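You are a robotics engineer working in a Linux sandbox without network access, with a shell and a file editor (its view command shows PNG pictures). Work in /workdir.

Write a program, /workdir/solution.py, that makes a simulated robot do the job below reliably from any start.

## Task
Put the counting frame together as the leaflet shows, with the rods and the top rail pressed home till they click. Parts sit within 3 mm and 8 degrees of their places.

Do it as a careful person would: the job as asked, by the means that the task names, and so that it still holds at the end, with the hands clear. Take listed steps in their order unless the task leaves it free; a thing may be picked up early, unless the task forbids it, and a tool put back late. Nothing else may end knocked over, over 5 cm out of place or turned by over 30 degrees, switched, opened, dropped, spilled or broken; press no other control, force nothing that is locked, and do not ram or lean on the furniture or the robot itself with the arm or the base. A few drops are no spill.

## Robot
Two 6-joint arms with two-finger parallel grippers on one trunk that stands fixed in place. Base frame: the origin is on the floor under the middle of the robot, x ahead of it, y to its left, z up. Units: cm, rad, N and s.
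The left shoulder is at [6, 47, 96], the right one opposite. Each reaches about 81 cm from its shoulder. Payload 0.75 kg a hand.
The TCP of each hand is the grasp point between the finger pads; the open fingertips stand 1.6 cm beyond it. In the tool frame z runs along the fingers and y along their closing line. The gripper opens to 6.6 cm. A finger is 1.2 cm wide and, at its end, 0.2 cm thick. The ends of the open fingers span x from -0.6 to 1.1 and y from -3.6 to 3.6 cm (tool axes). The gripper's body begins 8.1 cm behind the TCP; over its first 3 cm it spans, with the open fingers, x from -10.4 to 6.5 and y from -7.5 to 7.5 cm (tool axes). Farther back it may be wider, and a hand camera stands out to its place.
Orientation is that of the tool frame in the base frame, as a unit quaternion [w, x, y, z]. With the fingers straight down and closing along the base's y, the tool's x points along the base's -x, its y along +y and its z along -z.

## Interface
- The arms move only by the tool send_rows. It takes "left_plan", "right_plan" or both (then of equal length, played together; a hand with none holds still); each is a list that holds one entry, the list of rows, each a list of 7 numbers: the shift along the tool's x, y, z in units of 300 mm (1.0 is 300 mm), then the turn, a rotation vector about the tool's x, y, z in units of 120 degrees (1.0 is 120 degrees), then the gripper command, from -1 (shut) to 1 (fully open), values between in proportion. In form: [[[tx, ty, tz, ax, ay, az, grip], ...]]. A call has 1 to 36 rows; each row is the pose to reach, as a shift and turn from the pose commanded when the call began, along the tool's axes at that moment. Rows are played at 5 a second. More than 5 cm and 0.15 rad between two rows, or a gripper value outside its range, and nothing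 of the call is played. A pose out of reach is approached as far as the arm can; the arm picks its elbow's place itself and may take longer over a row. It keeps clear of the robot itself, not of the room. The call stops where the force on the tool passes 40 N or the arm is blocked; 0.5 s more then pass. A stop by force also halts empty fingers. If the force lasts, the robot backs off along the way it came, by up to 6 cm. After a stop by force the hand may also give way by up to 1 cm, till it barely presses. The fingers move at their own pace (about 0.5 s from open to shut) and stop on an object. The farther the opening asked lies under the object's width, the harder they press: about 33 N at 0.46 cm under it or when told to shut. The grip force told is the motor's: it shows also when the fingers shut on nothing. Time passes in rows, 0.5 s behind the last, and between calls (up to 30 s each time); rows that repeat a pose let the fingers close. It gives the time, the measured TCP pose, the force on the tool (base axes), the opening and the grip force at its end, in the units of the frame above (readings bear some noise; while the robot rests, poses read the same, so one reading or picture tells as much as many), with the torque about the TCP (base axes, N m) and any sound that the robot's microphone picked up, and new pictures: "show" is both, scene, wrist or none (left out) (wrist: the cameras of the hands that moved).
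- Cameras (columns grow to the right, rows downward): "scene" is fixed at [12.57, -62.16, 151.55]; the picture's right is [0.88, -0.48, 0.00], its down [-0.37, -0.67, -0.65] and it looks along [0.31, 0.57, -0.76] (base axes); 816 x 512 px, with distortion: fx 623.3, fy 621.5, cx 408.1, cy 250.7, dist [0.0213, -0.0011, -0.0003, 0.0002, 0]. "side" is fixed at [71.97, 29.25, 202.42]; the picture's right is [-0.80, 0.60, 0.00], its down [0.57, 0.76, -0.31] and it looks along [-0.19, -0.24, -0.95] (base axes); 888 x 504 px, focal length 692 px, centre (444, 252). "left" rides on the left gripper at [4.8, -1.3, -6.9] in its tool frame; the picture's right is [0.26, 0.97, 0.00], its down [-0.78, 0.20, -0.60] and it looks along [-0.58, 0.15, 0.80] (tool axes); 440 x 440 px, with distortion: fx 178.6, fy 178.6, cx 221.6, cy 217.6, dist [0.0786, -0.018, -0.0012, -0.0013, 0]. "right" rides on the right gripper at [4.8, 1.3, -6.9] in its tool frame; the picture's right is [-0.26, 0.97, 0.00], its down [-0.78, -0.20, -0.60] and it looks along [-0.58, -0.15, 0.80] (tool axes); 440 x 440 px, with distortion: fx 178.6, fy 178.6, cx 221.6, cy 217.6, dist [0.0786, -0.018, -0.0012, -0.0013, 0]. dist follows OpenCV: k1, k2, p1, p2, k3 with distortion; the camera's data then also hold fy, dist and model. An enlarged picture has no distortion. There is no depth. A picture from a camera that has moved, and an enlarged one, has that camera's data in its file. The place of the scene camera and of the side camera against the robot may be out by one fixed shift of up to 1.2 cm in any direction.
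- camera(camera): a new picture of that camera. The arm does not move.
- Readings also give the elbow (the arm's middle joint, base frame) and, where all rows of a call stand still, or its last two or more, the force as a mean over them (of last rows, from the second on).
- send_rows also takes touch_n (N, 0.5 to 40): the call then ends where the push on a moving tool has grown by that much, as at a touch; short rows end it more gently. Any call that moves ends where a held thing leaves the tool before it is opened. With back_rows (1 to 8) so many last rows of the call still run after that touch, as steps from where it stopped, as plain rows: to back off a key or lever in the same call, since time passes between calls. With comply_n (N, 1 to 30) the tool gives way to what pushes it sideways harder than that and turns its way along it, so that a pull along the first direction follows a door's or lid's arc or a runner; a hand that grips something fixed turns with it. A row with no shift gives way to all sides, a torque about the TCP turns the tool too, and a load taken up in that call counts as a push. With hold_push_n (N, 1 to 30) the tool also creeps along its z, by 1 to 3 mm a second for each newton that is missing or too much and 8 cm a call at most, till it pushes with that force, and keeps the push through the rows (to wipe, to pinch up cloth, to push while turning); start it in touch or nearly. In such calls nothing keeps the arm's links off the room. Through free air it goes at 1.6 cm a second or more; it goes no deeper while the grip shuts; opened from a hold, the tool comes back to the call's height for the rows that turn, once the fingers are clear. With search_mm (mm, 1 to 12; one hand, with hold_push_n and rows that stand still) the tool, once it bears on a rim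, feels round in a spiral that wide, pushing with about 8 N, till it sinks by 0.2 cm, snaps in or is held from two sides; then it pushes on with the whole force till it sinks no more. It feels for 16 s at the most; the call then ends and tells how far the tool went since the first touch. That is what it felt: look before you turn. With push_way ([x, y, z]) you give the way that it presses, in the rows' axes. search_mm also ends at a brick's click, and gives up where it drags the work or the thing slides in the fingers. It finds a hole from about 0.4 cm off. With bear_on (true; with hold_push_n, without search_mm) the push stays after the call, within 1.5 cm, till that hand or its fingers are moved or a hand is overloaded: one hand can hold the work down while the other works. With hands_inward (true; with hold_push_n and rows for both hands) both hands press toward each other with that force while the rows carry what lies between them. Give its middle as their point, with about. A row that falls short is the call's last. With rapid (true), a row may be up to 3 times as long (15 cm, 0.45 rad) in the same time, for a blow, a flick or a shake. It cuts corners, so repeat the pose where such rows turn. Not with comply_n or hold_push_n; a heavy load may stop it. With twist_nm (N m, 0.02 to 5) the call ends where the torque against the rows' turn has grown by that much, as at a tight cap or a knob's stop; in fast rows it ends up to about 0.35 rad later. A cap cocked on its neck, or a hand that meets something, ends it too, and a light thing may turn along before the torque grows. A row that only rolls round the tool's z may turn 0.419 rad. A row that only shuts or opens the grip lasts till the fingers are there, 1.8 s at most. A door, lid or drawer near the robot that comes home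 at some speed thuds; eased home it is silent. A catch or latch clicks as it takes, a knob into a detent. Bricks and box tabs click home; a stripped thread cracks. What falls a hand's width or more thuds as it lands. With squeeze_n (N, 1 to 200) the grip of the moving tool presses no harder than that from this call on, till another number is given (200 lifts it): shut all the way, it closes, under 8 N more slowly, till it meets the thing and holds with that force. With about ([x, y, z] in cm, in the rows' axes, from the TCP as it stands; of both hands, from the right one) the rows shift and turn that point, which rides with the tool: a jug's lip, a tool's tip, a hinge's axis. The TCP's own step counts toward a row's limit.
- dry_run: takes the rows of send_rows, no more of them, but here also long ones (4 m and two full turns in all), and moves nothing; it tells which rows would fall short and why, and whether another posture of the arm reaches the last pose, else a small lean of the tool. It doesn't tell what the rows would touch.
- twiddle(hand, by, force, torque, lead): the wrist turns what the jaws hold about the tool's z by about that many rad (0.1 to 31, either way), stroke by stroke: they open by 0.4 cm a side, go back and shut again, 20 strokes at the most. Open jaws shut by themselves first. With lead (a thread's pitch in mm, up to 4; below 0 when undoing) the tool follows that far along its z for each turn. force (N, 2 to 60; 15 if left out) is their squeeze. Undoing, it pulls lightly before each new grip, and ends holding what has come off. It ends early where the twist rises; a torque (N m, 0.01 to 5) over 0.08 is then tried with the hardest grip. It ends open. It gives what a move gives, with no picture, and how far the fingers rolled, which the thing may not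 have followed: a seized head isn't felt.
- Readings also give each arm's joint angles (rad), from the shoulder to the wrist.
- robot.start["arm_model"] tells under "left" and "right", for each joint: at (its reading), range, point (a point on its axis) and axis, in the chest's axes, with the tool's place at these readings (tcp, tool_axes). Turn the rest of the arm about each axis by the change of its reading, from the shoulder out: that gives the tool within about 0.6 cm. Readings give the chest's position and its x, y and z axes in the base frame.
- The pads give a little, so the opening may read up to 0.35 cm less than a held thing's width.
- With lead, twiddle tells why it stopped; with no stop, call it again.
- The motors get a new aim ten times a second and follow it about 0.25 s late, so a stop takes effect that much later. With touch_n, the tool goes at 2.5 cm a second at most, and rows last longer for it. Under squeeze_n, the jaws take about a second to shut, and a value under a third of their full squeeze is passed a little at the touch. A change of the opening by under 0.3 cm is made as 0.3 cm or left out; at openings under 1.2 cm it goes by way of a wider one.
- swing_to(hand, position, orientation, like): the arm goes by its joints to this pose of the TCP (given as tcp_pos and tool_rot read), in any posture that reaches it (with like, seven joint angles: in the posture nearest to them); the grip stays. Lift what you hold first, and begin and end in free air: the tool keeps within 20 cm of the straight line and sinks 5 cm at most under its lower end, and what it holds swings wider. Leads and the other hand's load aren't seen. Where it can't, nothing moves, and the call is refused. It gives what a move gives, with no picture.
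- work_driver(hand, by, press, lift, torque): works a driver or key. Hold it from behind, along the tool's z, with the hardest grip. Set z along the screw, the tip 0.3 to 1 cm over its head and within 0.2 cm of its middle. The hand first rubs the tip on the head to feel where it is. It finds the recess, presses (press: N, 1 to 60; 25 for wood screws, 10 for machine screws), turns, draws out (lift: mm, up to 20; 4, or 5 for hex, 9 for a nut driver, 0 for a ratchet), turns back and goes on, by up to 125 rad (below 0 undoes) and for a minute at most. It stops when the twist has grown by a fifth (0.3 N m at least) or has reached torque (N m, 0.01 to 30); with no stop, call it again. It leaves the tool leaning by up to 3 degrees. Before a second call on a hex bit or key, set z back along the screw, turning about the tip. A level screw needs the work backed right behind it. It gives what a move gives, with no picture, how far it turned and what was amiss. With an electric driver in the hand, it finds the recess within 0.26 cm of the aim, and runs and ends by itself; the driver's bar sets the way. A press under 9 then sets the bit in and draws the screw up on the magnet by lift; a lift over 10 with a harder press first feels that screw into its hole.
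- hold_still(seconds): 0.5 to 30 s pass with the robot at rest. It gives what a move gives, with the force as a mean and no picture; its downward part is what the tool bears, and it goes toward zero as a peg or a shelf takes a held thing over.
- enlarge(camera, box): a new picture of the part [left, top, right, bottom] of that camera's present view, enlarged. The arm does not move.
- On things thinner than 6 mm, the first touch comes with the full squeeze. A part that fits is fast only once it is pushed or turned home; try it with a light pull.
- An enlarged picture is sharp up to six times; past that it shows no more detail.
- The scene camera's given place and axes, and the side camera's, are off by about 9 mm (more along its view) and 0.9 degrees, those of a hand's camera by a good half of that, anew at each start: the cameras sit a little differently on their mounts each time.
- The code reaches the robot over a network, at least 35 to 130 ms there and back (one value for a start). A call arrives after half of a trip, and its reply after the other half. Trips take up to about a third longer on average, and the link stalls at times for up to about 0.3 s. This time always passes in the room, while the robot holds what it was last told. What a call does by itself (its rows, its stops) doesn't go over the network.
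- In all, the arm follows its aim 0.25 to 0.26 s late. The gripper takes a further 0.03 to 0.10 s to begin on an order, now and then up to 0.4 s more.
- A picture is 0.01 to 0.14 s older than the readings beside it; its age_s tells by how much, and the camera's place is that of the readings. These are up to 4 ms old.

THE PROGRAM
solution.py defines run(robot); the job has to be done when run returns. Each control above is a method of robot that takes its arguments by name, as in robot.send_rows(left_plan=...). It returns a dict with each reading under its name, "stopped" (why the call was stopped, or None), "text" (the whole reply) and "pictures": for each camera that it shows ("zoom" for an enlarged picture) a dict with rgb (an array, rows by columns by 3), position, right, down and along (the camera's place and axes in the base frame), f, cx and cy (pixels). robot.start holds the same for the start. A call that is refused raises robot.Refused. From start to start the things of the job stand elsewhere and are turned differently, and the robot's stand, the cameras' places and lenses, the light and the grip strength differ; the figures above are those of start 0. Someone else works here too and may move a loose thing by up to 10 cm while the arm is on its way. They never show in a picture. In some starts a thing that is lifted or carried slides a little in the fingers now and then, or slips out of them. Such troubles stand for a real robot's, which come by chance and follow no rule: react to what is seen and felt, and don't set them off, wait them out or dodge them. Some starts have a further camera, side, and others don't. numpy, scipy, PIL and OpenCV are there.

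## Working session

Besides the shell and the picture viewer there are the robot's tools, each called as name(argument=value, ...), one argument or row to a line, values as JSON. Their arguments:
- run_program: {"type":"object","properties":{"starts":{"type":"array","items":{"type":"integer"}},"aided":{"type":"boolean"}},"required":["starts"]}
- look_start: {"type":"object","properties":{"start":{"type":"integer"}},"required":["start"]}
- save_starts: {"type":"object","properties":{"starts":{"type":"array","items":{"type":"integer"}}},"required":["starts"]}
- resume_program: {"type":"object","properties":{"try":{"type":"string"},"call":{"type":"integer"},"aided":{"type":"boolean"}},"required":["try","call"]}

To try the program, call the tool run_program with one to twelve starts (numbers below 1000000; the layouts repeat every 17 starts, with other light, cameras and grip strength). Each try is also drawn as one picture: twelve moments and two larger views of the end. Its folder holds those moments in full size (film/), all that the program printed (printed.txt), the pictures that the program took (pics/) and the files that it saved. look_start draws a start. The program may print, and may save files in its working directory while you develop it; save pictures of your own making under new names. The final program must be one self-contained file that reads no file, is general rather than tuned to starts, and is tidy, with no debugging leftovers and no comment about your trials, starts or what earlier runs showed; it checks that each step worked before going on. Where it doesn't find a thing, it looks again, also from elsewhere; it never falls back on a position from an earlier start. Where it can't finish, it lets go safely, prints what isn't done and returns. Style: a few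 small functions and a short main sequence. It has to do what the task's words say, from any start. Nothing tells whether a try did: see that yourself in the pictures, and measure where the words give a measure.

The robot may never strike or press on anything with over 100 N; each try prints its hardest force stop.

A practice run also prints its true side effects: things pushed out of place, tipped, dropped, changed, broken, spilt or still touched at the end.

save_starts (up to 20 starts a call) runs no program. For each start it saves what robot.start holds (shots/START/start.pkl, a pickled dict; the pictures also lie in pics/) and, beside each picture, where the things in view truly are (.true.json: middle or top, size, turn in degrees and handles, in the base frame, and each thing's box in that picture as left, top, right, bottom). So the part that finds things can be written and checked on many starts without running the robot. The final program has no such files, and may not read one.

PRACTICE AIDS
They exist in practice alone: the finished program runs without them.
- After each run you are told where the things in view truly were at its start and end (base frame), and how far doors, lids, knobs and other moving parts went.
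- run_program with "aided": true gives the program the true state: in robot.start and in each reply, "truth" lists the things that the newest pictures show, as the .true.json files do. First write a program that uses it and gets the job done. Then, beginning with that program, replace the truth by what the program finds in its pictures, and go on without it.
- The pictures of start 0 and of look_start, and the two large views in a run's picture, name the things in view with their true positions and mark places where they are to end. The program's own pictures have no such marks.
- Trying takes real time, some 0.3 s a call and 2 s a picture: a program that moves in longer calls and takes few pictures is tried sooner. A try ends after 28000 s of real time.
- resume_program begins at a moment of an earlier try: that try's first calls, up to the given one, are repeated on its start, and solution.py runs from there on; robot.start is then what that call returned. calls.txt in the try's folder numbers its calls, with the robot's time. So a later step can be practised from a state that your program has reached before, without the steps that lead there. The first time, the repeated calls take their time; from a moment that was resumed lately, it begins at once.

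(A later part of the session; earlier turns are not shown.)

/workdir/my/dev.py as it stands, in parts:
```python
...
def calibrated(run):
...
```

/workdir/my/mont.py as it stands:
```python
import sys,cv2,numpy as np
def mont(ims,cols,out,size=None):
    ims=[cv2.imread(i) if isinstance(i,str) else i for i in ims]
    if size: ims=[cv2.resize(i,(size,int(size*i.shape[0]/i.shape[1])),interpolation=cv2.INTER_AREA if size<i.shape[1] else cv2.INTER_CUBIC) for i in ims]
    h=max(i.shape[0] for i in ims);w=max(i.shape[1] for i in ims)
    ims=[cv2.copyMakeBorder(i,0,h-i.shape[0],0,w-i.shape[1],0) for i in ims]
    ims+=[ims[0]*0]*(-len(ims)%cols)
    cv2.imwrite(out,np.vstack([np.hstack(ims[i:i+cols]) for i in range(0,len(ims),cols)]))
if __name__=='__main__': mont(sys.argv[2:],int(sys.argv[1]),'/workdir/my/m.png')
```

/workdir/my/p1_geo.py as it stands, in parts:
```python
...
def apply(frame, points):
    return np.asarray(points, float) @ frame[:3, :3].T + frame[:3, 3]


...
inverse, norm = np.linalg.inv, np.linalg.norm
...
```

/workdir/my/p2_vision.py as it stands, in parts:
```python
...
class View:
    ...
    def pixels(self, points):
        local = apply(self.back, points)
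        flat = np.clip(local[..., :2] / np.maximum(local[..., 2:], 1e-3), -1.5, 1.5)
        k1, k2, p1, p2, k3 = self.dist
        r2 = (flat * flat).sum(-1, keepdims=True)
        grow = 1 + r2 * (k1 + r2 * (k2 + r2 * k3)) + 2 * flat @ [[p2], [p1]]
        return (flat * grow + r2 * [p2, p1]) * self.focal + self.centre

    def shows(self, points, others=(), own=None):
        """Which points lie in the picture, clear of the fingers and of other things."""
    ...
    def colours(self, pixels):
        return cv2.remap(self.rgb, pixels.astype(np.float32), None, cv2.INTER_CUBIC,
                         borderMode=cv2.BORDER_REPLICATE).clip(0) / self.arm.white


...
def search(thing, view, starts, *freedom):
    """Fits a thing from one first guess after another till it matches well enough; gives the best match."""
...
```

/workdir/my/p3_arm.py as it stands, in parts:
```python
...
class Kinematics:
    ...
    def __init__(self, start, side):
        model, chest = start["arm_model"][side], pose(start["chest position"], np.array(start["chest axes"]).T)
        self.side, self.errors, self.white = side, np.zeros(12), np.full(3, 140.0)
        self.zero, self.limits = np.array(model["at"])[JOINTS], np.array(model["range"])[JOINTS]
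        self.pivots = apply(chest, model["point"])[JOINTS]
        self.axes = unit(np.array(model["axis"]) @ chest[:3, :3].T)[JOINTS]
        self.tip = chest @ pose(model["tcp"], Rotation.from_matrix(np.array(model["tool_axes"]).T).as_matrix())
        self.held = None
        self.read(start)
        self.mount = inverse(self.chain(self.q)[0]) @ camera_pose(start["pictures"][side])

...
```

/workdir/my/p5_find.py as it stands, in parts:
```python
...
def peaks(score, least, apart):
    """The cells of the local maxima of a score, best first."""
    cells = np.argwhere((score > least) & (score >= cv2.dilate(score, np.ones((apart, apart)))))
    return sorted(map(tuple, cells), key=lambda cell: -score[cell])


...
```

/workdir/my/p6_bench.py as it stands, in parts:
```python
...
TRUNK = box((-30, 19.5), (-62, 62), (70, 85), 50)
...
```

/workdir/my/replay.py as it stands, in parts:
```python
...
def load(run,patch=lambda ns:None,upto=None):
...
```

View /workdir/my/m.png

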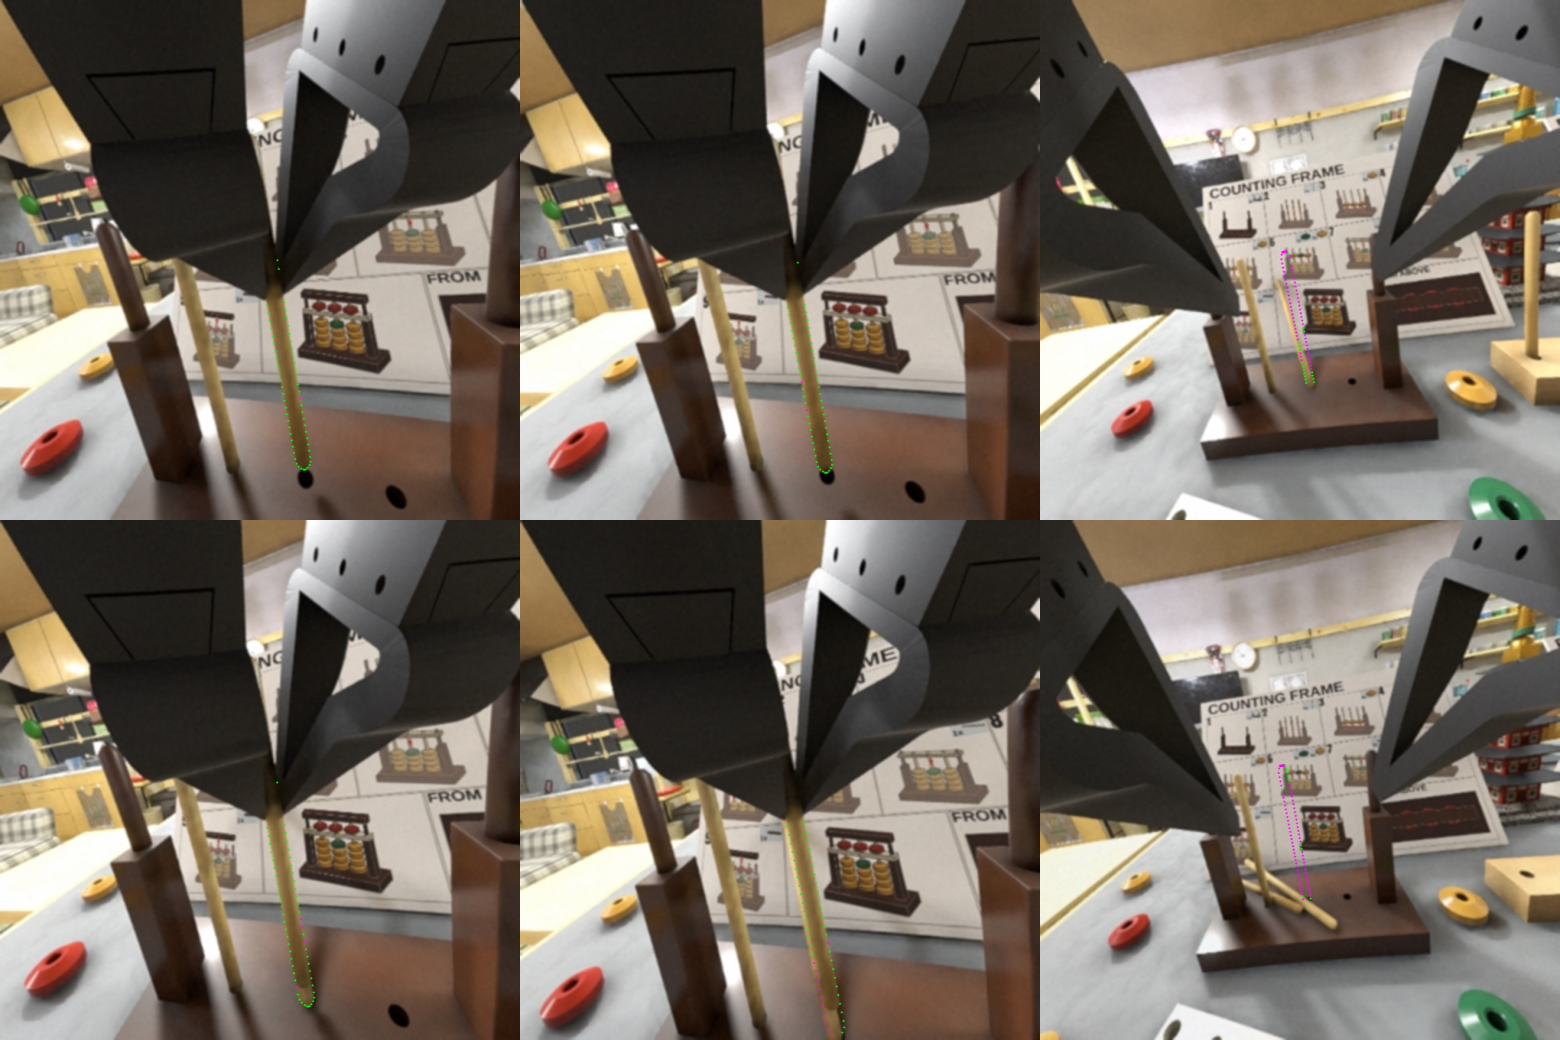

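```bash
cd /workdir/my
python - <<'E'
import glob,re,numpy as np
for f in sorted(glob.glob('../runs/01[789]*/log.txt')):
    first=False
    for l in open(f):
        if 'at grasp' in l: first=True
        m=re.search(r'held (\w+) (\S+) \[(.*)\] (\S+) v',l)
        if m:
            t=np.array(m[3].split(),float)
            if np.hypot(t[0],t[2])>(0.45 if first else 0.15) or abs(t[4])>0.07 or float(m[2])<.6: print(f[8:20],first,l.strip())
            first=False
import pickle
L=pickle.load(open('../runs/019_start6/rec.pkl','rb'))['log']
print([r['right_grip_width'] for n,k,r in L[36:70] if 'right_grip_width' in r])
E
grep -h -A1 "lowered 0.6 " ../runs/01[89]*/log.txt | grep "lowered 0.0" | awk -F'[][]' '{print $4}' | awk '{printf "%s  ",$3}'; grep "with\|FOUND rail" ../runs/019_start[18]/log.txt | grep rail | sed -n '1p;2p;8p;9p'; cat t_plan.py
```

```text
017_start3/l False [118] held rod 0.83 [-0.24  0.02 -0.57 -0.01  0.02  0.  ] 0.61 v24
017_start3/l False [611] held bead 0.66 [ 0.01 -0.   -0.01 -0.    0.09  0.  ] 3.42 v151
017_start3/l False [697] held bead 0.7 [-0.02  0.01 -0.05 -0.01  0.09  0.  ] 3.42 v180
017_start3/l False [756] held bead 0.67 [-0.03  0.01 -0.02 -0.    0.08 -0.  ] 3.42 v192
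017_start5/l False [431] held bead 0.74 [-0.    0.02 -0.05 -0.    0.1  -0.  ] 3.46 v104
018_start0/l False [45] held rod 0.83 [ 0.06 -0.02  0.27  0.   -0.   -0.  ] 0.63 v4
018_start3/l False [173] held bead 0.7 [ 0.21  0.    0.21  0.   -0.02 -0.  ] 3.42 v38
018_start3/l True [733] held rail 0.64 [ 0.11 -0.01  0.57 -0.    0.17 -0.  ] 2.52 v197
018_start3/l False [736] held rail 0.62 [ 0.07 -0.    0.15  0.    0.04 -0.  ] 2.52 v198
018_start3/l False [740] held rail 0.85 [ 0.16 -0.    0.34 -0.    0.12  0.  ] 2.52 v200
018_start3/l False [746] held rail 0.8 [-0.7   0.05 -0.99  0.02 -0.12  0.01] 2.52 v202
019_start0/l False [45] held rod 0.83 [ 0.03 -0.02  0.26  0.01  0.   -0.  ] 0.63 v4
019_start0/l False [86] held rod 0.86 [ 0.04 -0.02  0.16 -0.    0.   -0.  ] 0.65 v18
019_start0/l False [159] held rod 0.8 [ 0.06 -0.01  0.17 -0.01  0.06  0.01] 0.67 v41
019_start0/l False [166] held rod 0.71 [ 0.14 -0.03  0.32 -0.    0.1   0.  ] 0.67 v43
019_start0/l False [170] held rod 0.73 [ 0.02 -0.   -0.26 -0.01  0.01  0.02] 0.67 v45
019_start0/l False [174] held rod 0.76 [-0.09 -0.   -0.31  0.   -0.01 -0.  ] 0.67 v47
019_start0/l False [176] held rod 0.65 [-0.16 -0.04  0.2  -0.01  0.04  0.01] 0.67 v49
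019_start0/l False [184] held rod 0.87 [-0.1   0.    0.13  0.02 -0.06 -0.03] 0.65 v51
019_start1/l False [286] held bead 0.66 [ 0.1  -0.    0.29  0.    0.    0.  ] 3.41 v80
019_start10/ True [41] held rod 0.8 [ 0.35 -0.04 -0.38 -0.01  0.01  0.01] 0.42 v3
019_start6/l True [42] held rod 0.82 [ 0.3  -0.1  -0.42 -0.01 -0.04  0.01] 0.36 v3
019_start6/l False [127] held rod 0.78 [-0.18 -0.06  0.05 -0.01  0.02  0.01] 0.65 v30
019_start7/l False [45] held rod 0.84 [-0.1   0.   -0.16  0.01  0.02 -0.01] 0.64 v4
019_start7/l False [123] held rod 0.77 [-0.16  0.04  0.01  0.    0.02  0.  ] 0.64 v28
019_start7/l False [591] held bead 0.77 [ 0.07 -0.    0.18 -0.   -0.06  0.  ] 3.42 v167
[2.36, 2.36, 0.36, 0.36, 0.36, 0.36, 0.36, 0.36, 0.36, 0.36, 0.36, 0.36, 1.37, 1.37, 1.37, 6.55, 0.0, 0.0, 0.0, 0.0, 0.0, 0.0, 0.0, 0.0, 0.0, 0.0, 0.0, 0.0]
0.18  0.01  0.05  -0.09  -0.08  -0.1  0.09  0.1  0.1  0.1  0.04  0.06  0.1  0.85  0.88  -0.07  0.09  -0.04  0.05  0.05  0.09  0.01  0.05  0.15  0.15  0.03  0.11  0.03  0.01  0.14  0.06  0.14  0.16  0.08  -0.  0.02  ../runs/019_start1/log.txt:[32] FOUND rail 0.54 [26.22 -4.68 73.34]
../runs/019_start1/log.txt:[32] FOUND rail 0.57 [26.44 -4.78 73.13]
../runs/019_start8/log.txt:[248] FOUND rail 0.55 [24.47 -4.46 72.85]
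../runs/019_start8/log.txt:[711] FOUND rail 0.58 [24.45 -4.44 72.85]
from why import *
from dev import *
def sim(B):
    for t in B.things:
        if t.seat is not None: t.seat=None
    az=lambda f:round(np.degrees(np.arctan2(f[1,0],f[0,0])));out=[]
    for name,col,seat in steps():
        t0=time.time();place=B.stand.pose@pose([*seat[:2,3],FITTING[name][1]]);L=B.loose(name,col)
        if not L: out.append('NO '+name);continue
        sc,P=plan(B,L,place,TO_PLACE[name]);msg=''
        if sc<0.4 and name!='rod' and (m:=plan_relay(B,L,place,sc+.2)):
            msg=f'[relay {sc:.2f} {m[1].side[0]}]';m[0].pose=m[4];B.active=m[1];sc,P=plan(B,L,place,TO_PLACE[name])
        if P is None: out.append('NONE '+name);t=L[0]
        else:
            t,arm,g,a,b=P;B.active=arm;out.append(f'{name[:2]}{msg}{arm.side[0].upper()}{sc:.1f}'+('(%.0fs)'%(time.time()-t0))*(time.time()-t0>10))
        t.pose,t.seat,t.base=B.stand.pose@seat,seat,B.stand
    return ' '.join(out)
for r in sys.argv[1:]: print(r,sim(state(r,33)),flush=True)
```

```bash
cd /workdir/my; ls ../shots/8/pics ../shots/1/pics; grep "FOUND beam" ../runs/01[789]*/log.txt | grep "\[3[0-9]\]" | awk 'NR%2==0'; grep "FOUND rail" ../runs/01[789]*/log.txt | grep "\[3[0-9]\]" | awk 'NR%2==0'; cat > t_v.py <<'E'
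from dev import *
R,arms,V,tz,T=calibrated('019_start8')
ims=[]
K=sorted(V)
for i in K[:14]:
    v=V[i];im=cv2.resize(v.rgb.clip(0,255).astype('u1')[...,::-1],None,fx=1,fy=1).copy()
    for p in TRUNK.edges[:,0]: pass
    for z in (70,85):
        P=np.c_[np.full(63,19.5),np.arange(-62,63,2),np.full(63,z)]
        P=P[apply(v.back,P)[:,2]>2]
        for p in v.pixels(P): cv2.circle(im,tuple(int(a) for a in p),1,(0,255,255) if z==70 else (0,0,255),-1)
    ims.append(im[::-1,::-1])
cv2.imwrite('m.png',np.vstack([np.hstack([ims[k] for k in r]) for r in ((0,4,5),(7,11,12))]))
E
python t_v.py
```

```text
../shots/1/pics:
000_left.json
000_left.png
000_left.true.json
000_right.json
000_right.png
000_right.true.json
000_scene.json
000_scene.png
000_scene.true.json
000_side.json
000_side.png
000_side.true.json

../shots/8/pics:
000_left.json
000_left.png
000_left.true.json
000_right.json
000_right.png
000_right.true.json
000_scene.json
000_scene.png
000_scene.true.json
000_side.json
000_side.png
000_side.true.json
../runs/017_start2/log.txt:[33] FOUND beam 0.61 [39.37 -2.97 73.34]
../runs/017_start5/log.txt:[32] FOUND beam 0.59 [ 45.63 -10.34  73.09]
../runs/018_start0/log.txt:[32] FOUND beam 0.56 [46.4  -6.47 73.11]
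../runs/018_start2/log.txt:[33] FOUND beam 0.63 [39.04 -2.88 73.35]
../runs/018_start3/log.txt:[32] FOUND beam 0.52 [48.   -8.52 73.01]
../runs/018_start4/log.txt:[32] FOUND beam 0.59 [ 39.52 -14.67  72.83]
../runs/019_start0/log.txt:[32] FOUND beam 0.56 [46.51 -6.39 73.02]
../runs/019_start1/log.txt:[32] FOUND beam 0.67 [35.12 -5.29 73.13]
../runs/019_start10/log.txt:[32] FOUND beam 0.61 [ 39.6  -14.53  72.96]
../runs/019_start5/log.txt:[32] FOUND beam 0.57 [ 45.89 -10.47  72.92]
../runs/019_start6/log.txt:[32] FOUND beam 0.54 [44.15 -1.34 72.84]
../runs/019_start7/log.txt:[32] FOUND beam 0.6 [ 43.81 -11.45  72.86]
../runs/019_start8/log.txt:[32] FOUND beam 0.64 [38.35 -7.92 72.85]
../runs/019_start9/log.txt:[32] FOUND beam 0.43 [ 36.1  -20.91  73.05]
../runs/017_start2/log.txt:[33] FOUND rail 0.49 [32.95  3.05 73.34]
../runs/017_start5/log.txt:[32] FOUND rail 0.64 [38.17 -3.87 73.09]
../runs/018_start0/log.txt:[32] FOUND rail 0.56 [39.5  -9.55 73.11]
../runs/018_start2/log.txt:[33] FOUND rail 0.5 [32.64  3.15 73.35]
../runs/018_start3/log.txt:[32] FOUND rail 0.59 [38.86 -7.91 73.01]
../runs/018_start4/log.txt:[32] FOUND rail 0.56 [ 30.61 -13.08  72.83]
../runs/019_start0/log.txt:[32] FOUND rail 0.57 [39.58 -9.47 73.02]
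../runs/019_start1/log.txt:[32] FOUND rail 0.57 [26.44 -4.78 73.13]
../runs/019_start10/log.txt:[32] FOUND rail 0.57 [ 28.97 -15.35  72.96]
../runs/019_start5/log.txt:[32] FOUND rail 0.64 [38.41 -3.96 72.92]
../runs/019_start6/log.txt:[32] FOUND rail 0.59 [35.21 -0.35 72.84]
../runs/019_start7/log.txt:[32] FOUND rail 0.59 [ 35.27 -18.5   72.86]
../runs/019_start8/log.txt:[32] FOUND rail 0.58 [24.45 -4.45 72.85]
../runs/019_start9/log.txt:[32] FOUND rail 0.56 [ 29.69 -10.5   73.05]
```

View /workdir/my/m.png

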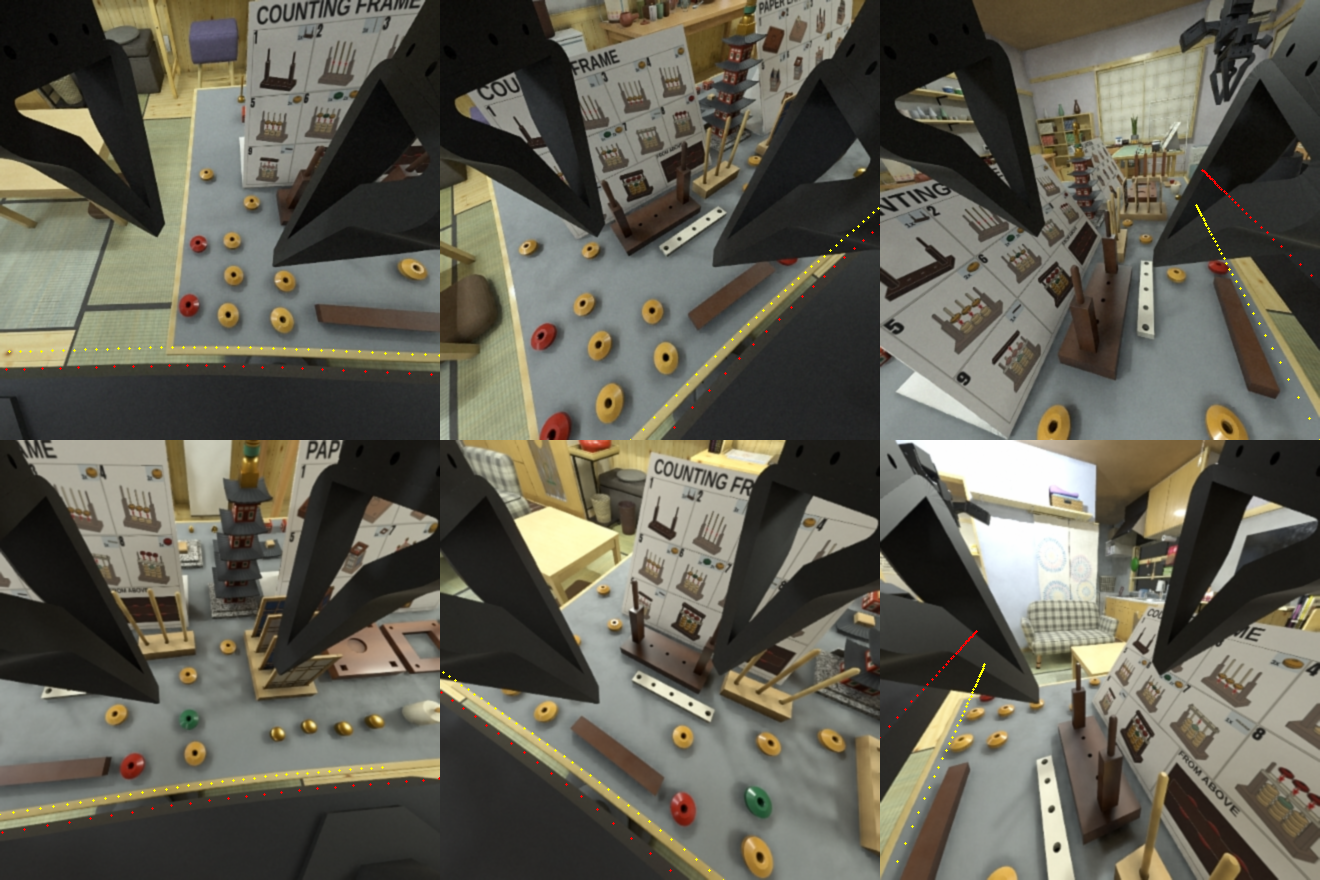

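View /workdir/runs/019_start8/film.png

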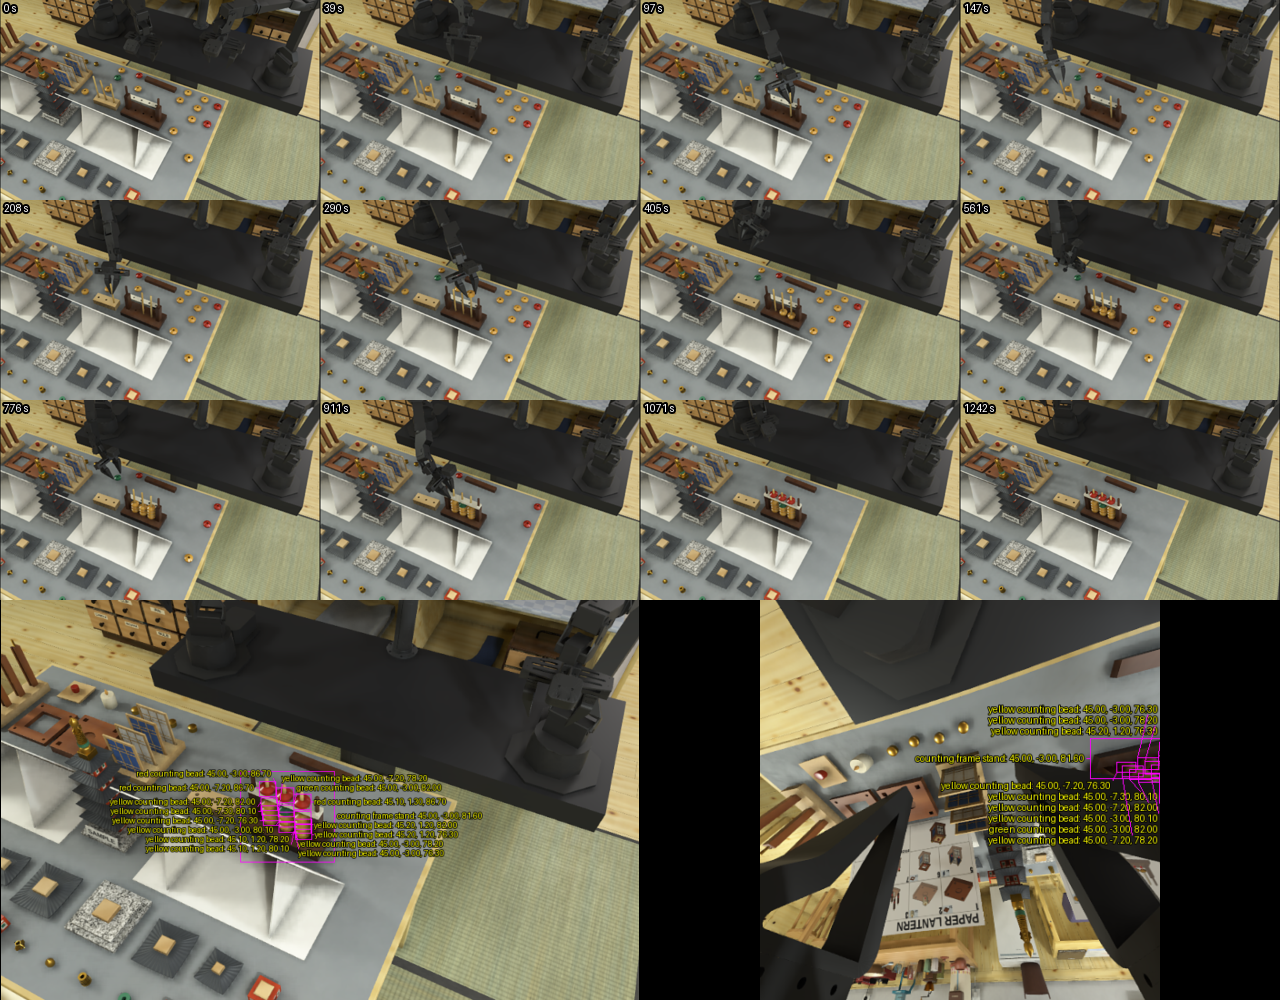

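```bash
cd /workdir/my; cat > t_slab.py <<'E'
from dev import *
xs=np.arange(10,26,0.04);zs=np.arange(68,92,0.04);X,Z=np.meshgrid(xs,zs)
acc=np.zeros(X.shape);cnt=np.zeros(X.shape)
for run in ('019_start8','019_start9','019_start1'):
  R,arms,V,tz,T=calibrated(run);n=0
  for i,v in V.items():
    if v.enlarged or v.eye[0]>42 or v.eye[0]<22: continue
    a=np.radians(np.arange(-178,-80,0.1));ys=np.linspace(-.6,.6,25)
    P=v.eye+10*np.stack(np.broadcast_arrays(np.cos(a)[:,None],ys[None],np.sin(a)[:,None]),-1)
    ok=v.shows(P.reshape(-1,3)).reshape(P.shape[:2])&(apply(v.back,P)[...,2]>3)
    g=np.log(v.colours(v.pixels(P)).mean(-1)+.03)
    d=np.abs(np.gradient(g,axis=0));d[~ok]=np.nan
    good=ok.sum(1)>8
    if good.sum()<50: continue
    prof=np.zeros(len(a));prof[good]=np.nanmedian(d[good],1)
    ang=np.arctan2(Z-v.eye[2],X-v.eye[0])
    acc+=np.interp(ang,a,np.minimum(prof,.02),left=0,right=0);cnt+=np.interp(ang,a,good*1.,left=0,right=0);n+=1
  print(run,n,R.start['chest position'],tz)
S=acc/(cnt+3);im=cv2.cvtColor((S/S.max()*255).astype('u1')[::-1],cv2.COLOR_GRAY2BGR)
im=cv2.resize(im,None,fx=1.5,fy=1.5)
for x in range(10,26,2): cv2.putText(im,str(x),(int((x-10)/.04*1.5),890),0,.5,(0,255,255))
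for z in range(70,92,2): cv2.putText(im,'-'+str(z),(0,int((92-z)/.04*1.5)+4),0,.5,(0,255,255))
cv2.imwrite('m.png',im)
for c in peaks(S.astype('f4'),S.max()*.5,25)[:8]: print(xs[c[1]],zs[c[0]],S[c])
E
python t_slab.py 2>&1 | tail -12
```

```text
019_start8 49 [0.01, -0.03, 96.01] 72.84540864779453
019_start9 17 [0.0, -0.01, 96.0] 73.0545947441407
019_start1 30 [-0.01, 0.01, 96.01] 73.1212848981498
19.039999999999807 73.04000000000079 0.015525353529935068
19.159999999999805 74.04000000000094 0.014821552276360275
18.51999999999982 76.9600000000014 0.014807619426096253
17.99999999999983 73.44000000000085 0.014422578608588634
19.279999999999802 77.12000000000143 0.014416026644521684
20.159999999999783 74.04000000000094 0.014338330950993116
19.279999999999802 75.36000000000115 0.01419649756700861
20.039999999999786 72.88000000000076 0.014195082022082233
```

View /workdir/my/m.png

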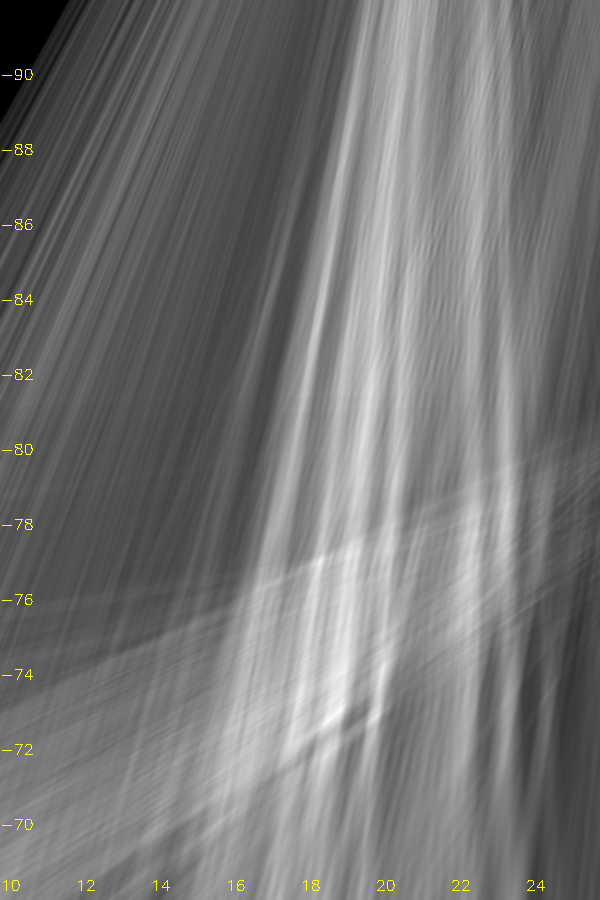

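```bash
cd /workdir/my; cat > t_v.py <<'E'
from dev import *
ims=[]
for run in ('019_start8','019_start10'):
  R,arms,V,tz,T=calibrated(run);C=[]
  for i,v in V.items():
    if v.enlarged: continue
    P=np.c_[np.full(63,18.3),np.arange(-62,63,2),np.full(63,83.3)]
    ok=v.shows(P)&(apply(v.back,P)[:,2]>3)
    C.append((ok.sum()*(1+2*(v.eye[2]<92)+(v.eye[0]>34)),i))
  used=[]
  for _,i in sorted(C)[::-1]:
    v=V[i]
    if len(used)==3 or any(norm(v.eye-u)<7 for u in used): continue
    used.append(v.eye);print(run,i,v.eye)
    im=cv2.resize((255*(v.rgb.clip(0,255)/255)**.5).astype('u1')[...,::-1],None,fx=1.3,fy=1.3).copy()
    for z in (77.1,83.3):
        P=np.c_[np.full(32,18.3),np.arange(-62,63,4),np.full(32,z)]
        P=P[apply(v.back,P)[:,2]>2]
        for p in v.pixels(P): cv2.circle(im,tuple(int((a+.5)*1.3) for a in p),1,(0,255,255) if z<80 else (0,0,255),-1)
    ims.append(im[::-1,::-1])
cv2.imwrite('m.png',np.vstack([np.hstack(ims[:3]),np.hstack(ims[3:])]))
E
python t_v.py
```

```text
019_start8 628 [28.922 34.898 80.009]
019_start8 264 [ 31.387 -16.01   79.25 ]
019_start8 380 [29.586 26.704 79.995]
019_start10 725 [ 30.854 -29.567  78.452]
019_start10 241 [ 28.254 -10.896  79.471]
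019_start10 733 [ 47.503 -29.723  96.711]
```

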